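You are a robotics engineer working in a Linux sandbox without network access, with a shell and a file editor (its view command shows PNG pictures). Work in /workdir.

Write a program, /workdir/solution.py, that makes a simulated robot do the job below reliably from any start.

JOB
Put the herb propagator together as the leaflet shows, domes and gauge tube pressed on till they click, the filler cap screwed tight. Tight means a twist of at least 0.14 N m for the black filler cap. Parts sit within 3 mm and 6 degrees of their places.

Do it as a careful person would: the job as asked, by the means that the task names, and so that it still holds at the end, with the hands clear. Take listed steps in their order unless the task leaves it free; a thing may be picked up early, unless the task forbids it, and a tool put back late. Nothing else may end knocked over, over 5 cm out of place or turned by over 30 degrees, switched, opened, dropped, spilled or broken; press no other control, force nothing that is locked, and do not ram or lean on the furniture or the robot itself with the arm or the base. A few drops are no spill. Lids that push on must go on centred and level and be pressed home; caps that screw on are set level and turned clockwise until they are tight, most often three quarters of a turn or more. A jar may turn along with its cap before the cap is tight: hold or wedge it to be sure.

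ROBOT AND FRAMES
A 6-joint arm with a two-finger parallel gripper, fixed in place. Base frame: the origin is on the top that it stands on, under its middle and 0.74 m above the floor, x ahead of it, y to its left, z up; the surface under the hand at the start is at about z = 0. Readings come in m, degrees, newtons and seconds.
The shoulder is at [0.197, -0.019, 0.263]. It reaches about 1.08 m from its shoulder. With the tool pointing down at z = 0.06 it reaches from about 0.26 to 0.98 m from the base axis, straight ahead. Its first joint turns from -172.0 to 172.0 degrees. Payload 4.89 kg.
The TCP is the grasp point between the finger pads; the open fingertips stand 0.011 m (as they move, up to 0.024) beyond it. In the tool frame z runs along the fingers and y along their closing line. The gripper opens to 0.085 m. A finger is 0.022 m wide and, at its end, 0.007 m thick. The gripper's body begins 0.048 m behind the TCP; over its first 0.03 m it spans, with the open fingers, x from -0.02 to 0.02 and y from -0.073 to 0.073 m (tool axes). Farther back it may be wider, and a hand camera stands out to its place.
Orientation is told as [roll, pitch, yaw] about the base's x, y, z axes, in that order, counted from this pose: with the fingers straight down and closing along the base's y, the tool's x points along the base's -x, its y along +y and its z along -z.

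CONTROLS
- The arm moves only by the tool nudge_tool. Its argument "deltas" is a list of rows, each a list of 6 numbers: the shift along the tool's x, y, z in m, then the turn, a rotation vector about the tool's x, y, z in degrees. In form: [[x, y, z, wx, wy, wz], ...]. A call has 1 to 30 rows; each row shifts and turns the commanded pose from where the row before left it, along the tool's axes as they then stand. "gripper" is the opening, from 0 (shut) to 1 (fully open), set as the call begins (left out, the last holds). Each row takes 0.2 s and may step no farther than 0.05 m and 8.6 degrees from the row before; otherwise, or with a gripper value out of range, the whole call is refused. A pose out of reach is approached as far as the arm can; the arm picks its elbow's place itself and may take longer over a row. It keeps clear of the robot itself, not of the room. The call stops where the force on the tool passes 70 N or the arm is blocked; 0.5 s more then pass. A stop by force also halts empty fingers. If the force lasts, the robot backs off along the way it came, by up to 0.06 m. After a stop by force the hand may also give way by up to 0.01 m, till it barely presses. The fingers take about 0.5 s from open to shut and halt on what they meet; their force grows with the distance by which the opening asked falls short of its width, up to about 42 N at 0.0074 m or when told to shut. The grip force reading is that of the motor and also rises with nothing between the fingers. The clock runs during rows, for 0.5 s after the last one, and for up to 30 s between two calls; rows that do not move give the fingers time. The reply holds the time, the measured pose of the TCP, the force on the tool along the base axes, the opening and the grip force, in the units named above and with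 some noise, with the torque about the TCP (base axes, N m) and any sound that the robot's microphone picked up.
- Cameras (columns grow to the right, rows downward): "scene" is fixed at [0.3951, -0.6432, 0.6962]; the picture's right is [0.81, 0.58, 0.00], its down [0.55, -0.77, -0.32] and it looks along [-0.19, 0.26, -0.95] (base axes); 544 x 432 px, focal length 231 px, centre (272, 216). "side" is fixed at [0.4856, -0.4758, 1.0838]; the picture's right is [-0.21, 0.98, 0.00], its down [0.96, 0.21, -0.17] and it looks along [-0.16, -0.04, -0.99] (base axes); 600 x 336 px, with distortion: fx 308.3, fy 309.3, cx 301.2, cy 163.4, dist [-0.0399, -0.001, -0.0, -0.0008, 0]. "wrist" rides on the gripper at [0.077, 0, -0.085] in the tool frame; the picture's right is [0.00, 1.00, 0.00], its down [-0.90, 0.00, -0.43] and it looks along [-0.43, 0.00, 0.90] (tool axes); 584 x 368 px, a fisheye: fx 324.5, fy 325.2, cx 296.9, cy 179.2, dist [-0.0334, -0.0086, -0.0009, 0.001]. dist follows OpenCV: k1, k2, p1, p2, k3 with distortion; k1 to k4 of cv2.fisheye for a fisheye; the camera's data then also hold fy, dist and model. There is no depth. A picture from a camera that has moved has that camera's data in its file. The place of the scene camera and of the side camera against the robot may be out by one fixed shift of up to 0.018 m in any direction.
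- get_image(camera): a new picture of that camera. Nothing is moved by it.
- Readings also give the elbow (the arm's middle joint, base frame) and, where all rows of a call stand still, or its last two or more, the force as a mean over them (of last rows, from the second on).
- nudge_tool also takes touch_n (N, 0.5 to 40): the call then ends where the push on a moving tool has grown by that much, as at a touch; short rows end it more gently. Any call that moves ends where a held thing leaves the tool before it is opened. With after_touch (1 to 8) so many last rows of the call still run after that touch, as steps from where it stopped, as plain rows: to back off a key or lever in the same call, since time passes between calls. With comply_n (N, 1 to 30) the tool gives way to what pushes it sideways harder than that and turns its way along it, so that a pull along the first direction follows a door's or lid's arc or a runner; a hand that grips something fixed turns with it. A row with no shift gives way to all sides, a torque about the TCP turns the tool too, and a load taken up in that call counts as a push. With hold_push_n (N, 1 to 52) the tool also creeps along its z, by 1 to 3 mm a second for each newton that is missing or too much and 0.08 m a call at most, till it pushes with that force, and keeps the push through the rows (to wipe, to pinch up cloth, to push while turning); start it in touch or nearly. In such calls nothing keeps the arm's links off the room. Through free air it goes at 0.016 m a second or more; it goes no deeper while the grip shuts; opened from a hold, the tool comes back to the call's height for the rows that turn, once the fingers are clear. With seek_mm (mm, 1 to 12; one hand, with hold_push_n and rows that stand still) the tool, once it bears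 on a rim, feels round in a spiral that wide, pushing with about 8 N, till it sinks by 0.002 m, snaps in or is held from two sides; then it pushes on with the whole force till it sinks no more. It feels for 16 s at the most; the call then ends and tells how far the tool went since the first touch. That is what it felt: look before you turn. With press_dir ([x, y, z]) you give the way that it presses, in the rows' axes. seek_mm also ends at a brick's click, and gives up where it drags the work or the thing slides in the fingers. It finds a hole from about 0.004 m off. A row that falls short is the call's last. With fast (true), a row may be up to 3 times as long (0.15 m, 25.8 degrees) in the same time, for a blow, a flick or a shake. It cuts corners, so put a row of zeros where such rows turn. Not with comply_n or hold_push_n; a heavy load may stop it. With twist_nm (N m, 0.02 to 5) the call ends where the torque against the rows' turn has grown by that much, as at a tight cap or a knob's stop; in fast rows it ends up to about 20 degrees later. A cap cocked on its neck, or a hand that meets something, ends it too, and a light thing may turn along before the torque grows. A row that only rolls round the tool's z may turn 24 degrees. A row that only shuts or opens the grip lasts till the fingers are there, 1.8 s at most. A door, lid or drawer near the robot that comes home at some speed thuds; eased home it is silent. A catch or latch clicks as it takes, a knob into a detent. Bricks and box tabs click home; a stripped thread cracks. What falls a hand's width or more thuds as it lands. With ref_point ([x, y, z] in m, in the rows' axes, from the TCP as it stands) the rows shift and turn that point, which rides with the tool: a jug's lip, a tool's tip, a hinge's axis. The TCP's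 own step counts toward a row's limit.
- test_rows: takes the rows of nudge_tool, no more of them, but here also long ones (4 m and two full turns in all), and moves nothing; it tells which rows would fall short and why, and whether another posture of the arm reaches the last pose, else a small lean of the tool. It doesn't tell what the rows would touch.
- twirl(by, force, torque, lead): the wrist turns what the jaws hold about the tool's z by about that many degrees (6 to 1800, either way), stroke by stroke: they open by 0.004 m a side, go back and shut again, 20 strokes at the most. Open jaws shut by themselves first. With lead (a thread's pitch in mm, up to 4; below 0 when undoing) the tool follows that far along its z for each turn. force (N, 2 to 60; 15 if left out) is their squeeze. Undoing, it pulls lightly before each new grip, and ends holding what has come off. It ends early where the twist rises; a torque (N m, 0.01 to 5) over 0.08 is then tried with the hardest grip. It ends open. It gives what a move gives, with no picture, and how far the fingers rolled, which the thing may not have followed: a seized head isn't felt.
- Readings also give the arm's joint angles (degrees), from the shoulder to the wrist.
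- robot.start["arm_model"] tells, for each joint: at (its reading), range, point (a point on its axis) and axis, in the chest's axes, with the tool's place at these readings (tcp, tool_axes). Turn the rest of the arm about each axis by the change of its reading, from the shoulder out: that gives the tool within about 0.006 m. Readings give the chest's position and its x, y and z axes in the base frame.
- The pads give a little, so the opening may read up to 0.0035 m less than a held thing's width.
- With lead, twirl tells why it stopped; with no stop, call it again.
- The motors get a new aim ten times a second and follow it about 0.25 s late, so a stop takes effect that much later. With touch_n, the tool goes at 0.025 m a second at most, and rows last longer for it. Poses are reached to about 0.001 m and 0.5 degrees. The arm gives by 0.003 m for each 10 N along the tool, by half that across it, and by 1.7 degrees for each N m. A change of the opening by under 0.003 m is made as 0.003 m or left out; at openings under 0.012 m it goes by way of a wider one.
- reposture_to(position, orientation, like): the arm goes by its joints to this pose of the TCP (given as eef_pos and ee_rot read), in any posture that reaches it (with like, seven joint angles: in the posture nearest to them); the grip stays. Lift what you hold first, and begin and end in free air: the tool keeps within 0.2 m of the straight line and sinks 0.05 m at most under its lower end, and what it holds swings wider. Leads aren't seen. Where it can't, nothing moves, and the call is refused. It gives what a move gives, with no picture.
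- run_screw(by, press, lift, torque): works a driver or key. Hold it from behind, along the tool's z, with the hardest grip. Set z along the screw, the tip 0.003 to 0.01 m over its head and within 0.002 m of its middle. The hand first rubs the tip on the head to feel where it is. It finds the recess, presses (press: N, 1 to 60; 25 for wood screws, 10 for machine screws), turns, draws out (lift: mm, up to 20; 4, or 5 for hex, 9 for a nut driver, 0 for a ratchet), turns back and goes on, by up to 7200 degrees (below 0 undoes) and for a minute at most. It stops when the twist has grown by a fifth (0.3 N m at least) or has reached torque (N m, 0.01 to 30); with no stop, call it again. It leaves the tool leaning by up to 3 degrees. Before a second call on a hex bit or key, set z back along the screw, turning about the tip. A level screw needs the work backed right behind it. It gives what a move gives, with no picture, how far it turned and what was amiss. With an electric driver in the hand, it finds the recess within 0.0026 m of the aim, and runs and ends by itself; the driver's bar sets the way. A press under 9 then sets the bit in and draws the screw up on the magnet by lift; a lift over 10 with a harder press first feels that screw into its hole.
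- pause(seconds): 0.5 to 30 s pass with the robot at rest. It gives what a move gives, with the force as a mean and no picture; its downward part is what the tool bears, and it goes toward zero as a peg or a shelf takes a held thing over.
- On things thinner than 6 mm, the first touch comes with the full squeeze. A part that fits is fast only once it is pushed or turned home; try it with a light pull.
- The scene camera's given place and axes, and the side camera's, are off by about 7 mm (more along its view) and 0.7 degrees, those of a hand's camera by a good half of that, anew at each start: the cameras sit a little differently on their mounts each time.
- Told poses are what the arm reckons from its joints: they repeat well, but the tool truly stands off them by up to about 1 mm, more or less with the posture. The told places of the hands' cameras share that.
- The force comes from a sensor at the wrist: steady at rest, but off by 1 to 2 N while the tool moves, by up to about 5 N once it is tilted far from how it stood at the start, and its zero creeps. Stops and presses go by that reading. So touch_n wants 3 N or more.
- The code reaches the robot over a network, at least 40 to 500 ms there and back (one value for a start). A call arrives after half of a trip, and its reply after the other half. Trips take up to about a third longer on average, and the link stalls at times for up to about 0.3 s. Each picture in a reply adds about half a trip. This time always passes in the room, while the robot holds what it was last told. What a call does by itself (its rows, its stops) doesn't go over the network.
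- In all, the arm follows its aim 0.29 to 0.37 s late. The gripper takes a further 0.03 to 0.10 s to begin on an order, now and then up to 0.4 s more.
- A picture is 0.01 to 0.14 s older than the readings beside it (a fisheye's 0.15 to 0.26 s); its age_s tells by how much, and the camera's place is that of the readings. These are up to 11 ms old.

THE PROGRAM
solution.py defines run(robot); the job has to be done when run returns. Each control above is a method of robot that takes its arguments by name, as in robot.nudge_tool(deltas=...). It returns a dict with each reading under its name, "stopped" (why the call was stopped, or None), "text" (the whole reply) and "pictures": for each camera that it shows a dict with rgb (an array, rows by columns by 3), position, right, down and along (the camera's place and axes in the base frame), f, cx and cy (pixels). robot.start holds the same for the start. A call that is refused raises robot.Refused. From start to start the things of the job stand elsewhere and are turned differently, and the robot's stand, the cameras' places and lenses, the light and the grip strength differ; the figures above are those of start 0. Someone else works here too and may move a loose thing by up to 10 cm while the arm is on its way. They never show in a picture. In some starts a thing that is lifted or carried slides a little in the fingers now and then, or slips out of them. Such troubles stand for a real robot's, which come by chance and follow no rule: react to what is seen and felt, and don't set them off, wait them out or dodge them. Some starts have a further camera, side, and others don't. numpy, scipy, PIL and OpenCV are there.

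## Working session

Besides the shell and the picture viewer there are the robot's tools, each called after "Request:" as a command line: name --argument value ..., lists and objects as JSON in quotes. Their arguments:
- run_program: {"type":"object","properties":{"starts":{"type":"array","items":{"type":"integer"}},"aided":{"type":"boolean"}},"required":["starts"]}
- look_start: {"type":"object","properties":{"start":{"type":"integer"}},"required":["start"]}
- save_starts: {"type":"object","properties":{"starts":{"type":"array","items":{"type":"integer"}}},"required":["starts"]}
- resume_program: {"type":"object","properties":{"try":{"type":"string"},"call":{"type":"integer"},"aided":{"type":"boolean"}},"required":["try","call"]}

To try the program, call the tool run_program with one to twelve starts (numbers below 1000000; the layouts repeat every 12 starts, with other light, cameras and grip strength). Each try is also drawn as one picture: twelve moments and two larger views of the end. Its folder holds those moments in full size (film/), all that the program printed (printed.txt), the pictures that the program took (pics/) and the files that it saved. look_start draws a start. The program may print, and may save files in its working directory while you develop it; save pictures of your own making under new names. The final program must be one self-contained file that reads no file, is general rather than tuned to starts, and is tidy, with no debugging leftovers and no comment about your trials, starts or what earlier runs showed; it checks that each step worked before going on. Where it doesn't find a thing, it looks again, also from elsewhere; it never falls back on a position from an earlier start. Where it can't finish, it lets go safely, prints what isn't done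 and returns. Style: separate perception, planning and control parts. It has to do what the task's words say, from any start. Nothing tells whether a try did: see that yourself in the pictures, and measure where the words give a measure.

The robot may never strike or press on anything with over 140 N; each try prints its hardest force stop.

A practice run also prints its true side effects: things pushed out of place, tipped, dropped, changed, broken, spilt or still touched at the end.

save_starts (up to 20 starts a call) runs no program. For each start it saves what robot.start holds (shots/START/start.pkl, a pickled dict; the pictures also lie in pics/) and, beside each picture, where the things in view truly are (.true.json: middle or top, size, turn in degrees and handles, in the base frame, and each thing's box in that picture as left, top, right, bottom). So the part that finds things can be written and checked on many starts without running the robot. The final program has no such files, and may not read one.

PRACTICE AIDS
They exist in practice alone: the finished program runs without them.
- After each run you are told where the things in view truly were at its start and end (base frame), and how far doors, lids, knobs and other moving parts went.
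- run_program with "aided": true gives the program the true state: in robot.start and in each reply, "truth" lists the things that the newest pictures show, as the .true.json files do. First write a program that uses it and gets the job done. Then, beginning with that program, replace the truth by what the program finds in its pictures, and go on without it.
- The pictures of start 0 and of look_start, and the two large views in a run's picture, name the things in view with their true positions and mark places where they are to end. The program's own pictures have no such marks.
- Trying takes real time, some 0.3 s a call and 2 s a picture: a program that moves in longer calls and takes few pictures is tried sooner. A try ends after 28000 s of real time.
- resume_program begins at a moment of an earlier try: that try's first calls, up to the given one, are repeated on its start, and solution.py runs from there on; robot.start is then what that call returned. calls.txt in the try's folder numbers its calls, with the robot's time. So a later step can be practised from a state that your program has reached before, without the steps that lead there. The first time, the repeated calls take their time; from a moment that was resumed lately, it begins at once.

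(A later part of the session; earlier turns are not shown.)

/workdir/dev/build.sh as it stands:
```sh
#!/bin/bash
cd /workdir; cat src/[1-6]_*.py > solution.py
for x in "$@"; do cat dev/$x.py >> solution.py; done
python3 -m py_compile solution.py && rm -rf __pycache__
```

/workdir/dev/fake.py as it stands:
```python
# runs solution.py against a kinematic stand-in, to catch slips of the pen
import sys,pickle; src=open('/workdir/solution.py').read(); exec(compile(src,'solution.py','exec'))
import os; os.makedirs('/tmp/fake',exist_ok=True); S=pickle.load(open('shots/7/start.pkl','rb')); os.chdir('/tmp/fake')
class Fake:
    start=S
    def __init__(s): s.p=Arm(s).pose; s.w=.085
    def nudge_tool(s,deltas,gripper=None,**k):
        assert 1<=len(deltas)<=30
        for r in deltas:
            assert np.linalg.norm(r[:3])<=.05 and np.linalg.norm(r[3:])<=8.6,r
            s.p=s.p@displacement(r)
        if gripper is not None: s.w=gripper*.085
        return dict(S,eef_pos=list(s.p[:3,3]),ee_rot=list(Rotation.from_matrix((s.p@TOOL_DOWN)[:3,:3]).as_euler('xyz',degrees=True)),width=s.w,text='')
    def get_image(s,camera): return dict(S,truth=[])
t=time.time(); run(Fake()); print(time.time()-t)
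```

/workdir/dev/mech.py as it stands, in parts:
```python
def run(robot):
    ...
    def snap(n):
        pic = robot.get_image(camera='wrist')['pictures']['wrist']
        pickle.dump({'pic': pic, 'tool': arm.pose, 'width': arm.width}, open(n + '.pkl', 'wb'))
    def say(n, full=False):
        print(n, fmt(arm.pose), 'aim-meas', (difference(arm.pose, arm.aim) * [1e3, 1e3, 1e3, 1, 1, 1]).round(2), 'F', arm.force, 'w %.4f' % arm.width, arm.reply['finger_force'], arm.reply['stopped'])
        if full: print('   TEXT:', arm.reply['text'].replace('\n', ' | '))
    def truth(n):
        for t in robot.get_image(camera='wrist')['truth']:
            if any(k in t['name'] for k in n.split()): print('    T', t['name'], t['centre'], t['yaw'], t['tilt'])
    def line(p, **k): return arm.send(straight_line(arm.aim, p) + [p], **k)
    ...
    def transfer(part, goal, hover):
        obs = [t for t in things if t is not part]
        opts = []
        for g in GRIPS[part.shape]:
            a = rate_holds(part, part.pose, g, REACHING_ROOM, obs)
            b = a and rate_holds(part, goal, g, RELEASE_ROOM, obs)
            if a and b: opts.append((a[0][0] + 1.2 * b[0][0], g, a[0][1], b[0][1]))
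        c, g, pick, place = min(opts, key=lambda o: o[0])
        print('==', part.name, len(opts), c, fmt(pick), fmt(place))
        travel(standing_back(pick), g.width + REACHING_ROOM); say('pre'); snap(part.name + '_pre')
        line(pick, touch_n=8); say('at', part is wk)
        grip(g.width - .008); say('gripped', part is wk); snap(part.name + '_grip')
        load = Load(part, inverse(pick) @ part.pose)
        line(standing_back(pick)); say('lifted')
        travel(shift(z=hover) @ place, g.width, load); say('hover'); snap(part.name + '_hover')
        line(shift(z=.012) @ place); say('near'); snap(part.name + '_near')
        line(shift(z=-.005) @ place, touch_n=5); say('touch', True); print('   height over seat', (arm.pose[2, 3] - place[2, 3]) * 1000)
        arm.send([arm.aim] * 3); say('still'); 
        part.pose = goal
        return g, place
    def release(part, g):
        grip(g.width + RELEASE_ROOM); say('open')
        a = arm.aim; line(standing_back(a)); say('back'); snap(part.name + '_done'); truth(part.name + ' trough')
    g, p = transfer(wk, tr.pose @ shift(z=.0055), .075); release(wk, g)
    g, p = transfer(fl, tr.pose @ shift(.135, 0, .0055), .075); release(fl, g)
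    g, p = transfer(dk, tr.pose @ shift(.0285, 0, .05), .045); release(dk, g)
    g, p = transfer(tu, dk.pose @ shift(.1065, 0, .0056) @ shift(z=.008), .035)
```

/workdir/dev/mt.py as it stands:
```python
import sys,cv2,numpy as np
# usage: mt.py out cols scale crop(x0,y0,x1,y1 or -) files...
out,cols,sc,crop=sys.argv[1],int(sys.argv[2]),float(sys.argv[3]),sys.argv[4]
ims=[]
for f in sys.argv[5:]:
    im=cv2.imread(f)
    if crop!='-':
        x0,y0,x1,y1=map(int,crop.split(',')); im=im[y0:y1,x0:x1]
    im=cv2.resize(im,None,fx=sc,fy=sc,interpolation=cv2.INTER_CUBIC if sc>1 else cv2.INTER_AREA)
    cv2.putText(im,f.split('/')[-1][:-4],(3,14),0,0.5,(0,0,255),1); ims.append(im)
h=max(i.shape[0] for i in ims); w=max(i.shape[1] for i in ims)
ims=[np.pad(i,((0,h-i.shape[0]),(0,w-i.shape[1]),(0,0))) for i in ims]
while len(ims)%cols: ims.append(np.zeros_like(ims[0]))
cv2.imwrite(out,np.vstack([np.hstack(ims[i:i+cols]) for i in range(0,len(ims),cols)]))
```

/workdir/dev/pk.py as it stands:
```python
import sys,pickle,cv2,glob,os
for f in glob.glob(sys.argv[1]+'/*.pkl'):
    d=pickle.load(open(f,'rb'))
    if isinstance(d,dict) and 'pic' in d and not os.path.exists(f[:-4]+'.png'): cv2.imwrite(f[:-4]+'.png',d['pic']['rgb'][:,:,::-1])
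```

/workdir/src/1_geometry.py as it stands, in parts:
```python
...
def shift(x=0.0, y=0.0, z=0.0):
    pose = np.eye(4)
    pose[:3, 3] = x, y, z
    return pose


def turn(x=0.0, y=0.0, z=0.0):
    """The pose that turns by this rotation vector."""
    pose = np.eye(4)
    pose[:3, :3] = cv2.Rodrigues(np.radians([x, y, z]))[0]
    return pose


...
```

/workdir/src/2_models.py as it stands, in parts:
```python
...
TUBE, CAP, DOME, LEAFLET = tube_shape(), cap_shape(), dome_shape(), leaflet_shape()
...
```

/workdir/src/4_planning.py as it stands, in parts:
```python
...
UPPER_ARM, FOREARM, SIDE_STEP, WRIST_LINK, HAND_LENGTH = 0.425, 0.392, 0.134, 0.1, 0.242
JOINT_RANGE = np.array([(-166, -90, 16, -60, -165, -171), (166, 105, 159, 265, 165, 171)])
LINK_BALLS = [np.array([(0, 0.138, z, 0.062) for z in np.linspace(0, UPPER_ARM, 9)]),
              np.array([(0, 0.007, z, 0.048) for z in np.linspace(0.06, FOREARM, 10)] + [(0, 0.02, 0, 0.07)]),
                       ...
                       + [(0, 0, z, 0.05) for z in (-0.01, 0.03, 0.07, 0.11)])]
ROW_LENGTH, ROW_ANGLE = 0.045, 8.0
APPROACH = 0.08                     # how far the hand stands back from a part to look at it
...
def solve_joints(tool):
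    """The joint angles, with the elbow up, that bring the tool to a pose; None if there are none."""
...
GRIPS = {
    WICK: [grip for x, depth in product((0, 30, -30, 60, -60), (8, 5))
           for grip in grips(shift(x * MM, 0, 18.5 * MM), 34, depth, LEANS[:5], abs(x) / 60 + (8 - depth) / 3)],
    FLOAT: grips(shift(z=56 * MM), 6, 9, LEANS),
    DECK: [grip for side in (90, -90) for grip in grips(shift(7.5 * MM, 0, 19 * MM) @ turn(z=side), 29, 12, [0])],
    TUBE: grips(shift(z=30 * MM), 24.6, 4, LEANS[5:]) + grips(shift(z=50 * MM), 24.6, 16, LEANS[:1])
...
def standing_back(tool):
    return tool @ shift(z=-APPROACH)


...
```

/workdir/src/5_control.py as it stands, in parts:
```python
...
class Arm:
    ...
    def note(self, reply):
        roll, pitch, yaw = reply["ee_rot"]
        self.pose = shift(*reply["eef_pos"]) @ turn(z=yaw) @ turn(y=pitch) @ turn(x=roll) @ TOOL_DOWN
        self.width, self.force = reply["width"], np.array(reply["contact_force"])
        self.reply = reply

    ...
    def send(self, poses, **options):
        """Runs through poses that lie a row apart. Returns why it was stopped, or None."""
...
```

View /workdir/dev/a.png

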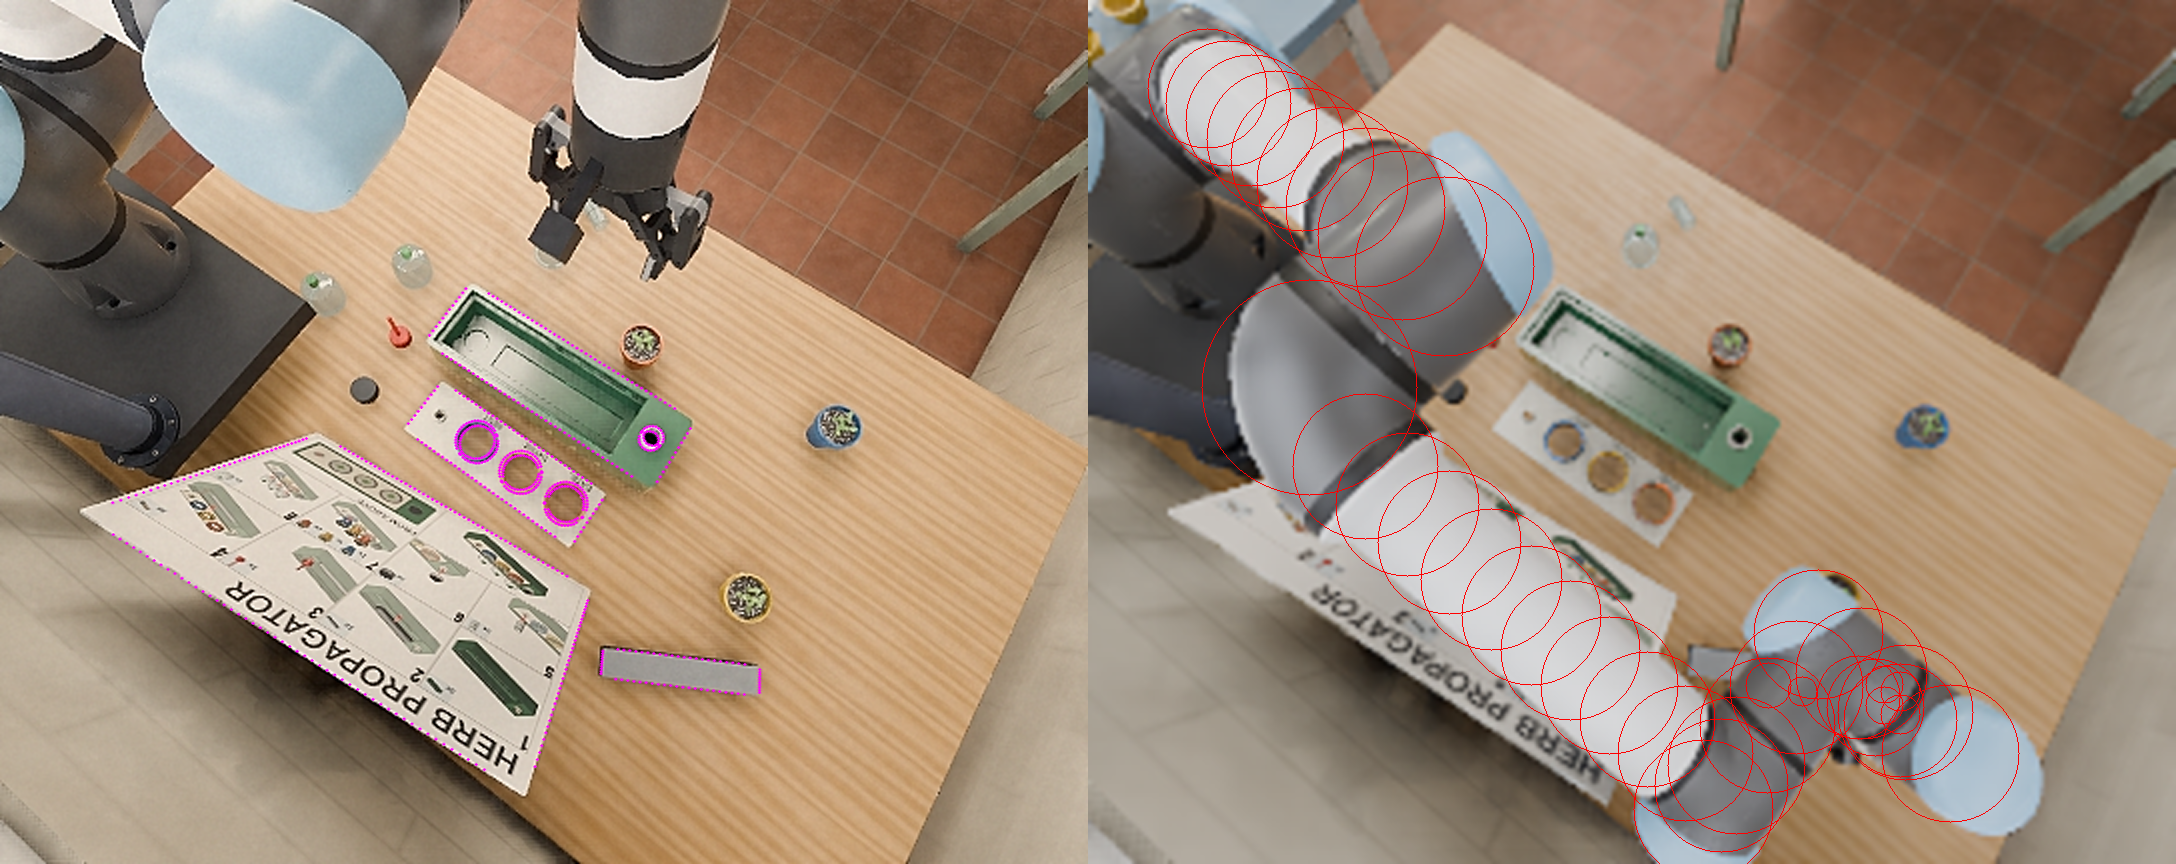

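```bash
cd /workdir; python3 - <<'E'
p='src/4_planning.py'; s=open(p).read()
a=s.index('LINK_BALLS = '); b=s.index('ROW_LENGTH, ROW_ANGLE =')
s=s[:a]+'''LINK_BALLS = [np.array([(0, 0.145, z, 0.07) for z in np.linspace(0, UPPER_ARM, 9)]),
              np.array([(0, y, share * FOREARM, 0.066 - 0.014 * share)
                        for share in np.linspace(0, 1, 11) for y in (-0.005 - 0.02 * share, 0.03)]),
              np.array([(0, -0.06, 0, 0.052)] + [(0, 0, z, 0.052) for z in (-0.02, 0.02, 0.06, 0.105)])]
'''+s[b:]
open(p,'w').write(s)
s=open('dev/mech.py').read()
a=s.index('    g, p = transfer(wk')
s=s[:a]+'''    wk.pose = tr.pose @ shift(z=.0055); fl.pose = tr.pose @ shift(.135, 0, .0055); dk.pose = shift(.1538, -.4976) @ turn(z=90.1)
    ca = T('cap', CAP, 109.7, -304.5); things.append(ca)
    g, p = transfer(dk, tr.pose @ shift(.0285, 0, .05), .045); release(dk, g)
    g, p = transfer(tu, dk.pose @ shift(.1065, 0, .0056), .045)
    for f in (10, 20, 30):
        arm.send([arm.aim] * 5, hold_push_n=f, press_dir=list(arm.aim[:3, :3].T @ [0, 0, -1.])); say('push%d' % f, True)
    release(tu, g)
    g, p = transfer(po, dk.pose @ shift(-.1005, 0, .019 - .0404), .09); release(po, g)
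    g, p = transfer(do, po.pose @ shift(z=.0474), .04)
    for f in (10, 20, 30):
        arm.send([arm.aim] * 5, hold_push_n=f); say('push%d' % f, True)
    release(do, g)
    g, p = transfer(ca, tr.pose @ shift(-.14, 0, .06), .04)
'''
s=s.replace("arm.reply['text'].replace('\\n', ' | ')","' | '.join(x for x in arm.reply['text'].split(' | ') if not x.startswith(('t:','eef','ee_','contact','width','finger','joint a','elbow','chest')))+str({k:v for k,v in arm.reply.items() if k not in KEYS})")
s="KEYS='stopped,text,t,eef_pos,ee_rot,contact_force,ft_torque,width,finger_force,joint angles,elbow,chest position,chest axes,pictures,truth'.split(',')\n"+s
s=s.replace("shift(z=.012) @ place","shift(z=.015) @ place")
open('dev/mech.py','w').write(s)
E
dev/build.sh debug mech; python3 dev/fake.py | grep -E '==|Error|line|^[0-9]'; sed -n 34,52p runs/007_start7/calls.txt
```

```text
== deck 2 1.2466791971022397 (153.8 -490.1 30.8 | h-179.90 lean0.00) (258.9 -485.7 80.8 | h-178.78 lean0.00)
== tube 5 11.565089657373123 (532.2 -389.0 26.5 | h66.40 lean45.00) (260.8 -400.4 99.8 | h106.22 lean45.00)
== pot 9 2.2476781154306407 (368.3 -583.5 62.5 | h150.00 lean0.00) (261.2 -593.7 91.1 | h91.22 lean0.00)
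== dome 11 0.4408025930033634 (436.8 -391.4 77.0 | h120.00 lean0.00) (261.2 -593.7 153.0 | h91.22 lean0.00)
== cap 9 3.2372571987434724 (112.3 -303.0 28.0 | h30.00 lean10.00) (262.6 -658.7 88.0 | h91.22 lean10.00)
9.267363786697388
34 64.1 s get_image
35 68.7 s nudge_tool
36 70.6 s nudge_tool
37 71.0 s get_image
38 72.9 s nudge_tool
39 75.5 s nudge_tool
40 76.0 s get_image
41 77.7 s nudge_tool
42 78.1 s get_image
43 80.2 s nudge_tool
44 81.9 s nudge_tool
45 83.8 s nudge_tool
46 85.5 s nudge_tool
47 85.9 s get_image
48 86.5 s get_image
49 93.2 s nudge_tool
50 93.6 s get_image
51 98.3 s nudge_tool
52 100.2 s nudge_tool
```

Request:
resume_program --try "runs/007_start7" --call 48 --aided true

```text
start 7: the program ran to its end; ended at 250 s after 82 calls; force stops 0; side effects: gr filler is still touched; picture: runs/008_start7/film.png
truly, at the start (base frame, m): green herb trough middle [0.259, -0.523, 0.035], turned 91.0 degrees; felt wick bar middle [0.053, -0.847, 0.009], turned -61.0 degrees; red float middle [0.2, -0.296, 0.034], turned -106.0 degrees; cream pot deck middle [0.14, -0.52, 0.01], turned 90.0 degrees; orange basil pot middle [0.368, -0.585, 0.033], turned 84.0 degrees; yellow thyme pot middle [0.168, -0.86, 0.033], turned 111.0 degrees; blue mint pot middle [0.418, -0.852, 0.033], turned -3.0 degrees; clear dome middle [0.293, -0.247, 0.031], turned -136.0 degrees; clear dome middle [0.185, -0.171, 0.031], turned 118.0 degrees; clear dome middle [0.437, -0.393, 0.031], turned -146.0 degrees; clear gauge tube middle [0.524, -0.408, 0.013], turned -104.0 degrees; black filler cap middle [0.109, -0.306, 0.008], turned 169.0 degrees; herb propagator leaflet middle [-0.048, -0.51, 0.133], turned 96.0 degrees
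truly, at the end (base frame, m): green herb trough middle [0.259, -0.523, 0.035], turned 91.0 degrees; felt wick bar middle [0.26, -0.523, 0.015], turned -89.0 degrees; red float middle [0.257, -0.388, 0.04], turned -105.0 degrees; cream pot deck middle [0.259, -0.495, 0.056], turned 91.0 degrees; orange basil pot middle [0.261, -0.595, 0.058], turned 26.0 degrees; yellow thyme pot middle [0.168, -0.86, 0.033], turned 111.0 degrees; blue mint pot middle [0.418, -0.852, 0.033], turned -3.0 degrees; clear dome middle [0.293, -0.247, 0.031], turned -136.0 degrees; clear dome middle [0.185, -0.171, 0.031], turned 118.0 degrees; clear dome middle [0.261, -0.595, 0.103], turned -174.0 degrees; clear gauge tube middle [0.257, -0.388, 0.076], turned -72.0 degrees; black filler cap middle [0.262, -0.661, 0.078], turned -130.0 degrees; herb propagator leaflet middle [-0.051, -0.511, 0.133], turned 95.0 degrees
80.0]}
push20 (261.4 -594.4 148.7 | h91.40 lean0.32) aim-meas [ 0.39  0.01 -1.5  -0.1   0.3  -0.1 ] F [-0.9  3.4 18.6] w 0.0137 25.8 None
   TEXT: {'mean force': [-0.81, 3.19, 16.77], "joints allow a turn about the tool's z of": [170.0, -180.0], 'heard': 'snap'}
push30 (261.2 -595.1 145.4 | h91.40 lean0.41) aim-meas [ 0.  0.  0. -0.  0. -0.] F [-1.4  3.9 28.7] w 0.0137 27.1 None
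   TEXT: {'mean force': [-1.14, 3.64, 25.23], "joints allow a turn about the tool's z of": [170.0, -180.0]}
open (261.1 -594.8 145.4 | h91.40 lean0.41) aim-meas [-0.3   0.09  0.   -0.    0.   -0.  ] F [ 0.3 -0.5  0.5] w 0.0203 0.0 None
back (261.5 -594.0 212.3 | h91.40 lean0.14) aim-meas [ 0. -0.  0.  0.  0.  0.] F [ 0.4 -0.2 -0.6] w 0.0203 0.1 None
    T green herb trough [0.259, -0.523, 0.035] 91.0 0
    T clear dome [0.293, -0.247, 0.031] -136.0 0
    T clear dome [0.185, -0.171, 0.031] 118.0 0
    T clear dome [0.261, -0.595, 0.103] -174.0 0
== cap 9 3.2372571987434724 (112.3 -303.0 28.0 | h30.00 lean10.00) (262.6 -658.7 88.0 | h91.22 lean10.00)
route [1, 9, 1] None
pre (123.6 -296.2 106.2 | h30.00 lean10.10) aim-meas [ 0.59  0.24 -0.65  0.1   0.1   0.  ] F [ 0.8 -0.7  0.9] w 0.0536 0.1 None
at (110.8 -303.4 27.6 | h30.00 lean10.10) aim-meas [ 1.4   0.4  -0.61  0.1   0.1   0.  ] F [ 0.9 -0.2  0.7] w 0.0536 0.0 None
gripped (110.9 -303.3 27.6 | h30.00 lean10.10) aim-meas [ 1.27  0.44 -0.58  0.1   0.1   0.  ] F [ 0.9 -0.3  0.9] w 0.0360 34.3 None
lifted (123.5 -296.2 106.6 | h30.00 lean10.10) aim-meas [ 0.74  0.29 -0.27 -0.    0.1  -0.  ] F [ 0.2 -0.2  0.6] w 0.0360 34.4 None
route [2, 10, 2] None
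hover (262.3 -658.6 128.1 | h91.30 lean10.00) aim-meas [-0.06  0.32  0.16 -0.09  0.    0.08] F [0.6 0.  0.5] w 0.0360 35.0 None
near (262.3 -658.4 103.5 | h91.30 lean10.10) aim-meas [-0.19  0.31  0.59 -0.09  0.1   0.08] F [0.4 0.2 1.1] w 0.0360 34.7 None
touch (262.4 -658.6 96.8 | h91.30 lean10.00) aim-meas [ 0.  0. -0. -0. -0.  0.] F [-0.1 -0.1  1.4] w 0.0360 34.3 stopped in row 1: the force on the tool changed by as much as was asked; the commanded pose now lies on the row's line, as far along as the tool got
   TEXT: {"joints allow a turn about the tool's z of": [170.0, -180.0], 'stopped in row 1': "the force on the tool changed by as much as was asked; the commanded pose now lies on the row's line, as far along as the tool got"}
   height over seat 8.849041718429234
still (262.4 -658.6 96.8 | h91.30 lean10.00) aim-meas [ 0.  0. -0. -0. -0.  0.] F [ 0.  -0.1  0.6] w 0.0360 34.4 None
```

```bash
cd /workdir; grep -vE '^(route|pre|lifted|hover)' runs/008_start7/printed.txt | sed -e "s/\"joints allow a turn about the tool's z of\": \[[^]]*\]//" -e 's/the force on the tool changed by as much.*got/TOUCH/' | cut -c1-200 | head -72
python3 dev/pk.py runs/008_start7; cd runs/008_start7; python3 ../../dev/mt.py ../../dev/a.png 4 0.85 - deck_{grip,hover,near,done}.png tube_{pre,hover,near,done}.png pot_{grip,hover,near,done}.png dome_{grip,hover,near,done}.png cap_{pre,grip,hover,near}.png
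```

```text
== deck 2 1.2466791971022397 (153.8 -490.1 30.8 | h-179.90 lean0.00) (258.9 -485.7 80.8 | h-178.78 lean0.00)
at (153.1 -491.1 30.8 | h-179.90 lean0.36) aim-meas [-0.69  1.   -0.03 -0.2  -0.3   0.  ] F [0.1 0.3 0.2] w 0.0468 0.0 None
gripped (153.1 -491.3 31.0 | h-179.90 lean0.42) aim-meas [-0.69  1.2   0.17 -0.3  -0.3   0.  ] F [ 0.  -0.1  0. ] w 0.0281 29.4 None
near (258.5 -486.0 95.8 | h-178.90 lean0.36) aim-meas [-0.44  0.28 -0.03 -0.3  -0.2  -0.12] F [-0.4 -0.2 -0.5] w 0.0281 26.1 None
touch (258.3 -486.0 77.0 | h-178.90 lean0.36) aim-meas [ 0. -0.  0.  0.  0. -0.] F [-0.1 -0.2  1.3] w 0.0281 26.0 stopped in row 2: TOUCH
   TEXT: {, 'stopped in row 2': "TOUCH"}
   height over seat -3.822618735852018
still (258.3 -485.9 76.9 | h-178.80 lean0.36) aim-meas [ 0.  -0.1 -0.1 -0.   0.   0.1] F [-0.2  0.8  0.9] w 0.0281 26.2 None
open (258.3 -485.9 76.9 | h-178.90 lean0.36) aim-meas [ 0.  -0.1 -0.1  0.   0.  -0. ] F [-0.1  0.4 -0.1] w 0.0364 0.1 None
back (258.5 -485.4 156.6 | h-178.90 lean0.36) aim-meas [-0.07 -0.18 -0.4   0.    0.   -0.  ] F [ 0.3  0.  -0.5] w 0.0364 0.1 None
    T green herb trough [0.259, -0.523, 0.035] 91.0 0
    T cream pot deck [0.258, -0.494, 0.056] 91.0 0
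== tube 5 11.565089657373123 (532.2 -389.0 26.5 | h66.40 lean45.00) (260.8 -400.4 99.8 | h106.22 lean45.00)
at (532.3 -388.6 26.2 | h66.60 lean45.10) aim-meas [-0.51  0.06  0.05 -0.06  0.1   0.14] F [0.5 0.2 1.3] w 0.0425 0.1 None
gripped (532.4 -388.5 26.2 | h66.70 lean45.10) aim-meas [-0.6   0.    0.14  0.01  0.1   0.21] F [0.5 0.3 1.7] w 0.0252 35.1 None
near (260.4 -400.1 114.0 | h106.10 lean45.10) aim-meas [ 0.31  0.3  -0.86  0.08 -0.1  -0.08] F [ 1.7 -0.9  0.7] w 0.0248 34.7 None
touch (260.5 -400.3 98.3 | h106.10 lean45.10) aim-meas [ 0. -0.  0. -0.  0. -0.] F [ 1.4 -1.   2.3] w 0.0248 34.3 stopped in row 2: TOUCH
   TEXT: {, 'stopped in row 2': "TOUCH"}
   height over seat -1.5269612029592816
still (260.5 -400.3 98.4 | h106.10 lean45.10) aim-meas [-0.07  0.    0.07 -0.    0.   -0.  ] F [ 1.1 -0.9  1.9] w 0.0248 35.2 None
push10 (260.6 -400.8 98.1 | h106.10 lean45.40) aim-meas [ 0.5   0.04  0.22 -0.   -0.3   0.  ] F [1.  0.  8.1] w 0.0248 34.5 None
   TEXT: {'mean force': [1.05, 0.09, 8.11], }
push20 (260.7 -401.0 97.0 | h106.00 lean45.40) aim-meas [ 1.44  0.   -0.39  0.07 -0.3  -0.07] F [ 2.7  0.3 18.4] w 0.0248 34.4 None
   TEXT: {'mean force': [2.31, -0.04, 16.37], , 'heard': 'snap'}
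push30 (260.7 -401.2 96.8 | h106.20 lean45.70) aim-meas [ 1.72  0.06 -0.39  0.13 -0.6   0.07] F [ 1.6  2.2 31.9] w 0.0248 34.4 None
   TEXT: {'mean force': [1.9, 1.61, 28.31], }
open (260.9 -401.4 96.9 | h105.90 lean45.50) aim-meas [ 1.82 -0.08 -0.15 -0.16 -0.4  -0.14] F [ 1.3 -1.2  0.4] w 0.0320 0.0 None
back (276.6 -454.8 144.8 | h106.00 lean45.00) aim-meas [-0. -0. -0.  0.  0. -0.] F [ 1.4 -0.9  0.2] w 0.0320 0.1 None
    T green herb trough [0.259, -0.523, 0.035] 91.0 0
    T clear gauge tube [0.257, -0.388, 0.076] -72.0 0
== pot 9 2.2476781154306407 (368.3 -583.5 62.5 | h150.00 lean0.00) (261.2 -593.7 91.1 | h91.22 lean0.00)
at (368.1 -583.3 62.2 | h150.10 lean0.28) aim-meas [-0.27 -0.07 -0.3   0.2  -0.2   0.1 ] F [ 0.7 -0.1  0.7] w 0.0740 0.1 None
gripped (368.1 -583.3 62.7 | h150.10 lean0.28) aim-meas [-0.27 -0.07  0.2   0.2  -0.2   0.1 ] F [0.1 0.5 2.8] w 0.0560 34.6 None
near (261.2 -593.8 105.4 | h91.40 lean0.20) aim-meas [ 0.12  0.04 -0.7  -0.   -0.2   0.18] F [0.  0.3 0.3] w 0.0560 34.5 None
touch (260.9 -593.9 87.6 | h91.50 lean0.30) aim-meas [ 0. -0.  0. -0.  0.  0.] F [0.  0.2 0.8] w 0.0560 34.0 stopped in row 2: TOUCH
   TEXT: {, 'stopped in row 2': "TOUCH"}
   height over seat -3.499622640166039
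still (260.9 -593.9 87.7 | h91.50 lean0.30) aim-meas [-0.  -0.   0.1 -0.   0.   0. ] F [0.  0.4 0.4] w 0.0560 34.6 None
open (260.9 -593.9 87.6 | h91.50 lean0.30) aim-meas [ 0. -0.  0. -0.  0.  0.] F [-0.2  0.1  0.2] w 0.0628 0.2 None
back (261.3 -594.3 167.8 | h91.50 lean0.20) aim-meas [-0.01 -0.39  0.2   0.    0.1   0.  ] F [ 0.  -0.4 -0.2] w 0.0628 0.0 None
    T green herb trough [0.259, -0.523, 0.035] 91.0 0
    T cream pot deck [0.259, -0.495, 0.056] 91.0 0
    T orange basil pot [0.261, -0.595, 0.058] 26.0 0
    T yellow thyme pot [0.168, -0.86, 0.033] 111.0 0
    T blue mint pot [0.418, -0.852, 0.033] -3.0 0
== dome 11 0.4408025930033634 (436.8 -391.4 77.0 | h120.00 lean0.00) (261.2 -593.7 153.0 | h91.22 lean0.00)
at (437.1 -391.2 77.0 | h119.90 lean0.10) aim-meas [-0.02 -0.36  0.01  0.1   0.   -0.1 ] F [ 0.2 -0.4  0.1] w 0.0320 0.0 None
gripped (437.0 -391.2 77.0 | h119.90 lean0.10) aim-meas [-0.07 -0.27  0.01  0.1   0.   -0.1 ] F [ 0.3 -0.3  0.2] w 0.0137 25.2 None
near (261.2 -593.4 167.8 | h91.50 lean0.10) aim-meas [-0.28  0.03 -0.19 -0.1   0.    0.28] F [0.3 0.4 0.4] w 0.0137 25.1 None
touch (261.4 -594.0 150.2 | h91.50 lean0.00) aim-meas [ 0.  0.  0. -0.  0.  0.] F [0.2 0.1 1.1] w 0.0137 25.7 stopped in row 2: TOUCH
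   TEXT: {, 'stopped in row 2': "TOUCH"}
   height over seat -2.785302469413886
still (261.4 -593.9 150.3 | h91.50 lean0.00) aim-meas [-0.1 -0.   0.1 -0.   0.   0. ] F [0.3 0.  0.9] w 0.0137 25.2 None
push10 (261.4 -594.3 150.0 | h91.50 lean0.10) aim-meas [ 0.3   0.01 -0.2  -0.    0.1  -0.  ] F [-0.2  2.4  9.5] w 0.0137 25.3 None
   TEXT: {'mean force': [-0.27, 1.98, 8.51], }
push20 (261.4 -594.4 148.7 | h91.40 lean0.32) aim-meas [ 0.39  0.01 -1.5  -0.1   0.3  -0.1 ] F [-0.9  3.4 18.6] w 0.0137 25.8 None
   TEXT: {'mean force': [-0.81, 3.19, 16.77], , 'heard': 'snap'}
push30 (261.2 -595.1 145.4 | h91.40 lean0.41) aim-meas [ 0.  0.  0. -0.  0. -0.] F [-1.4  3.9 28.7] w 0.0137 27.1 None
   TEXT: {'mean force': [-1.14, 3.64, 25.23], }
open (261.1 -594.8 145.4 | h91.40 lean0.41) aim-meas [-0.3   0.09  0.   -0.    0.   -0.  ] F [ 0.3 -0.5  0.5] w 0.0203 0.0 None
back (261.5 -594.0 212.3 | h91.40 lean0.14) aim-meas [ 0. -0.  0.  0.  0.  0.] F [ 0.4 -0.2 -0.6] w 0.0203 0.1 None
    T green herb trough [0.259, -0.523, 0.035] 91.0 0
    T clear dome [0.293, -0.247, 0.031] -136.0 0
    T clear dome [0.185, -0.171, 0.031] 118.0 0
    T clear dome [0.261, -0.595, 0.103] -174.0 0
== cap 9 3.2372571987434724 (112.3 -303.0 28.0 | h30.00 lean10.00) (262.6 -658.7 88.0 | h91.22 lean10.00)
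at (110.8 -303.4 27.6 | h30.00 lean10.10) aim-meas [ 1.4   0.4  -0.61  0.1   0.1   0.  ] F [ 0.9 -0.2  0.7] w 0.0536 0.0 None
gripped (110.9 -303.3 27.6 | h30.00 lean10.10) aim-meas [ 1.27  0.44 -0.58  0.1   0.1   0.  ] F [ 0.9 -0.3  0.9] w 0.0360 34.3 None
near (262.3 -658.4 103.5 | h91.30 lean10.10) aim-meas [-0.19  0.31  0.59 -0.09  0.1   0.08] F [0.4 0.2 1.1] w 0.0360 34.7 None
touch (262.4 -658.6 96.8 | h91.30 lean10.00) aim-meas [ 0.  0. -0. -0. -0.  0.] F [-0.1 -0.1  1.4] w 0.0360 34.3 stopped in row 1: TOUCH
   TEXT: {, 'stopped in row 1': "TOUCH"}
   height over seat 8.849041718429234
```

View /workdir/dev/a.png

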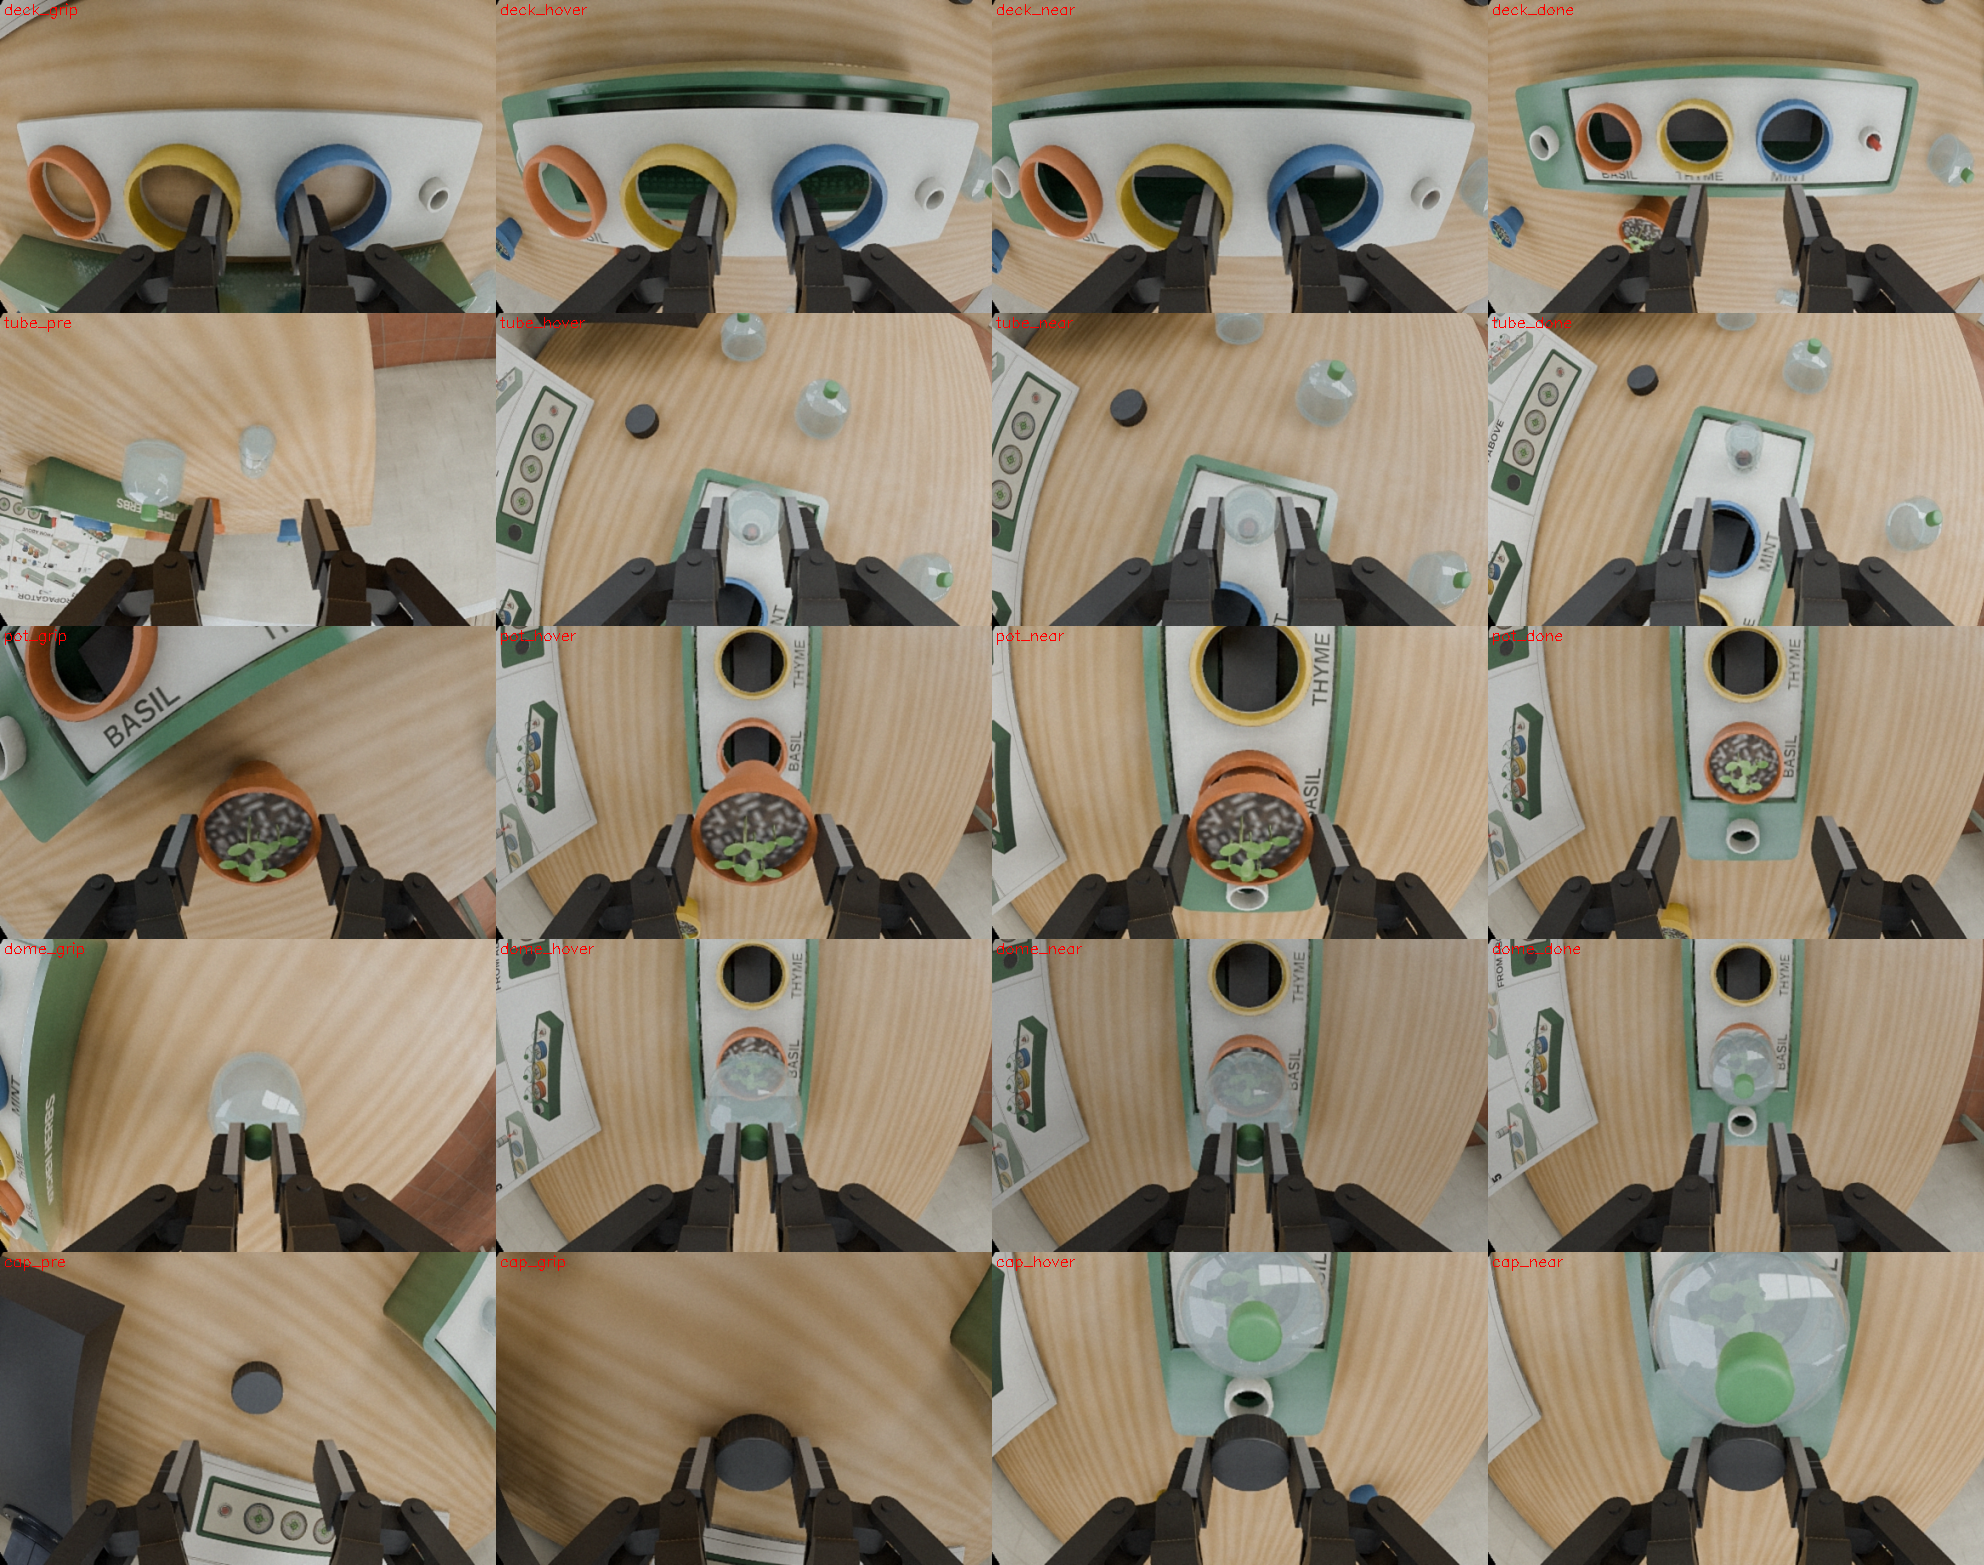

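```bash
cd /workdir; python3 - <<'E'
s=open('dev/mech.py').read()
a=s.index('    g, p = transfer(dk')
s=s[:a]+'''    dk.pose = tr.pose @ shift(.0285, 0, .046); tu.pose = dk.pose @ shift(.1065, 0, .0056)
    g, p = transfer(ca, tr.pose @ shift(-.14, 0, .06), .04)
    truth('cap')
    arm.send([arm.aim] * 3, hold_push_n=8, seek_mm=3, press_dir=list(arm.aim[:3, :3].T @ [0, 0, -1.])); say('seek', True)
    truth('cap')
    release(ca, g)
    top = tr.pose @ shift(-.14, 0, .06) @ GRIPS[CAP][0].pose
    line(standing_back(top), gripper=.055 / .085); snap('cap_above')
    line(shift(z=.003) @ top, touch_n=4); say('round cap')
    for k in range(3):
        arm.note(robot.twirl(by=360, force=30, torque=0.2, lead=3)); arm.aim = arm.pose; say('twirl', True); truth('cap trough')
    line(standing_back(arm.aim)); snap('cap_end')
'''
open('dev/mech.py','w').write(s)
E
dev/build.sh debug mech; awk '{printf "%s:%s:%s ", $1,$2,substr($4,1,1)}' runs/008_start7/calls.txt | cut -c 400-
```

```text
2:78.1:g 43:80.2:n 44:81.9:n 45:83.8:n 46:85.5:n 47:85.9:g 48:86.5:g 49:89.6:n 50:90.0:g 51:94.7:n 52:96.6:n 53:97.1:g 54:99.0:n 55:101.7:n 56:102.1:g 57:103.8:n 58:104.3:g 59:106.7:n 60:108.4:n 61:110.2:n 62:111.9:n 63:112.3:g 64:113.0:g 65:119.8:n 66:120.2:g 67:124.9:n 68:126.8:n 69:127.3:g 70:129.2:n 71:135.1:n 72:135.6:g 73:137.2:n 74:137.7:g 75:139.9:n 76:141.6:n 77:143.8:n 78:145.8:n 79:147.9:n 80:150.6:n 81:152.3:n 82:152.8:g 83:153.5:g 84:160.6:n 85:161.0:g 86:165.7:n 87:167.6:n 88:168.1:g 89:169.9:n 90:173.7:n 91:174.2:g 92:176.0:n 93:176.5:g 94:178.8:n 95:180.5:n 96:182.3:n 97:184.1:n 98:184.5:g 99:185.1:g 100:191.7:n 101:192.2:g 102:196.8:n 103:198.7:n 104:199.1:g 105:201.0:n 106:204.6:n 107:205.0:g 108:206.7:n 109:207.2:g 110:209.5:n 111:211.2:n 112:213.2:n 113:215.3:n 114:217.4:n 115:220.1:n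 116:221.8:n 117:222.2:g 118:222.9:g 119:229.6:n 120:230.0:g 121:234.7:n 122:236.8:n 123:237.2:g 124:239.1:n 125:243.7:n 126:244.1:g 127:245.8:n 128:246.2:g 129:248.1:n 130:249.8:n 
```

Request:
resume_program --try "runs/008_start7" --call 83 --aided true

```text
start 7: the program ran to its end; ended at 214 s after 30 calls; force stops 0; side effects: none; picture: runs/009_start7/film.png
truly, at the start (base frame, m): green herb trough middle [0.259, -0.523, 0.035], turned 91.0 degrees; felt wick bar middle [0.053, -0.847, 0.009], turned -61.0 degrees; red float middle [0.2, -0.296, 0.034], turned -106.0 degrees; cream pot deck middle [0.14, -0.52, 0.01], turned 90.0 degrees; orange basil pot middle [0.368, -0.585, 0.033], turned 84.0 degrees; yellow thyme pot middle [0.168, -0.86, 0.033], turned 111.0 degrees; blue mint pot middle [0.418, -0.852, 0.033], turned -3.0 degrees; clear dome middle [0.293, -0.247, 0.031], turned -136.0 degrees; clear dome middle [0.185, -0.171, 0.031], turned 118.0 degrees; clear dome middle [0.437, -0.393, 0.031], turned -146.0 degrees; clear gauge tube middle [0.524, -0.408, 0.013], turned -104.0 degrees; black filler cap middle [0.109, -0.306, 0.008], turned 169.0 degrees; herb propagator leaflet middle [-0.048, -0.51, 0.133], turned 96.0 degrees
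truly, at the end (base frame, m): green herb trough middle [0.259, -0.523, 0.035], turned 91.0 degrees; felt wick bar middle [0.26, -0.523, 0.015], turned -89.0 degrees; cream pot deck middle [0.259, -0.494, 0.056], turned 91.0 degrees; orange basil pot middle [0.368, -0.585, 0.033], turned 84.0 degrees; yellow thyme pot middle [0.168, -0.86, 0.033], turned 111.0 degrees; blue mint pot middle [0.418, -0.852, 0.033], turned -3.0 degrees; clear dome middle [0.293, -0.247, 0.031], turned -136.0 degrees; clear dome middle [0.185, -0.171, 0.031], turned 118.0 degrees; clear dome middle [0.437, -0.393, 0.031], turned -146.0 degrees; clear gauge tube middle [0.257, -0.388, 0.076], turned -72.0 degrees; black filler cap middle [0.262, -0.663, 0.07], turned -133.0 degrees; herb propagator leaflet middle [-0.051, -0.511, 0.133], turned 95.0 degrees
"joints allow a turn about the tool's z of": [170.0, -180.0], 'stopped in row 2': "the force on the tool changed by as much as was asked; the commanded pose now lies on the row's line, as far along as the tool got"}
   height over seat 1.249041718429239
still (262.4 -659.6 89.1 | h91.10 lean9.80) aim-meas [-0.12 -0.   -0.08  0.2   0.    0.  ] F [-0.1  0.5  0.2] w 0.0360 34.7 None
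    T black filler cap [0.263, -0.663, 0.07] -132.0 0
seek (261.9 -658.9 88.8 | h90.30 lean10.41) aim-meas [ 0.  0.  0. -0.  0.  0.] F [-0.2  0.3  0.7] w 0.0360 34.6 stopped in row 3: it sank and bears again, or is held from two sides; the commanded pose is now the measured one
   TEXT: {'mean force': [-0.48, 1.75, 7.92], "joints allow a turn about the tool's z of": [170.0, -180.0], 'the tool went since the first touch': [-0.0006, 0.0006, -0.0001], 'stopped in row 3': 'it sank and bears again, or is held from two sides; the commanded pose is now the measured one'}
    T black filler cap [0.262, -0.663, 0.07] -133.0 0
open (261.9 -658.9 88.8 | h90.30 lean10.40) aim-meas [0.  0.  0.  0.1 0.  0. ] F [0.1 0.  0.1] w 0.0428 0.0 None
back (262.7 -644.4 167.5 | h90.30 lean10.40) aim-meas [-0.05 -0.32  0.03  0.1   0.    0.  ] F [ 0.   0.  -0.1] w 0.0428 0.0 None
    T green herb trough [0.259, -0.523, 0.035] 91.0 0
    T black filler cap [0.262, -0.663, 0.07] -133.0 0
round cap (259.1 -661.3 157.8 | h-79.70 lean0.00) aim-meas [ 0.  0.  0. -0.  0. -0.] F [ 0.1 -0.1  0.4] w 0.0547 0.1 None
twirl (259.1 -661.3 157.9 | h-79.70 lean0.10) aim-meas [ 0.  0.  0.  0. -0. -0.] F [ 0.2 -0.3  0.5] w 0.0000 34.0 the jaws are shut, and hold nothing
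   TEXT: {'mean force': [0.24, -0.13, 0.43], 'fingers rolled': 0.0, 'strokes': 0}
    T green herb trough [0.259, -0.523, 0.035] 91.0 0
    T black filler cap [0.262, -0.663, 0.07] -133.0 0
twirl (259.1 -661.3 157.9 | h-79.70 lean0.10) aim-meas [ 0.  0.  0.  0. -0. -0.] F [ 0.3 -0.1  0.3] w 0.0000 34.0 the jaws are shut, and hold nothing
   TEXT: {'mean force': [0.24, -0.13, 0.43], 'fingers rolled': 0.0, 'strokes': 0}
    T green herb trough [0.259, -0.523, 0.035] 91.0 0
    T black filler cap [0.262, -0.663, 0.07] -133.0 0
twirl (259.1 -661.3 157.9 | h-79.70 lean0.10) aim-meas [ 0.  0.  0.  0. -0. -0.] F [ 0.2 -0.5  0.4] w 0.0000 33.9 the jaws are shut, and hold nothing
   TEXT: {'mean force': [0.24, -0.18, 0.48], 'fingers rolled': 0.0, 'strokes': 0}
    T green herb trough [0.259, -0.523, 0.035] 91.0 0
    T black filler cap [0.262, -0.663, 0.07] -133.0 0
```

```bash
cd /workdir; python3 - <<'E'
s=open('dev/mech.py').read()
a=s.index('    g, p = transfer(ca')
s=s[:a]+'''    top = tr.pose @ shift(-.14, 0, .0615) @ turn(z=180) @ GRIPS[CAP][0].pose
    print(solve_joints(top), solve_joints(arm.pose))
    line(standing_back(top), gripper=.055 / .085); snap('cap_above')
    line(top, touch_n=4); say('round cap')
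    for k in range(3):
        arm.note(robot.twirl(by=360, force=30, torque=0.2, lead=3)); arm.aim = arm.pose; say('twirl', True); truth('cap trough')
        print(arm.reply['text'])
    line(standing_back(arm.aim)); snap('cap_end')
'''
open('dev/mech.py','w').write(s)
E
dev/build.sh debug mech
```

```text
(no output)
```

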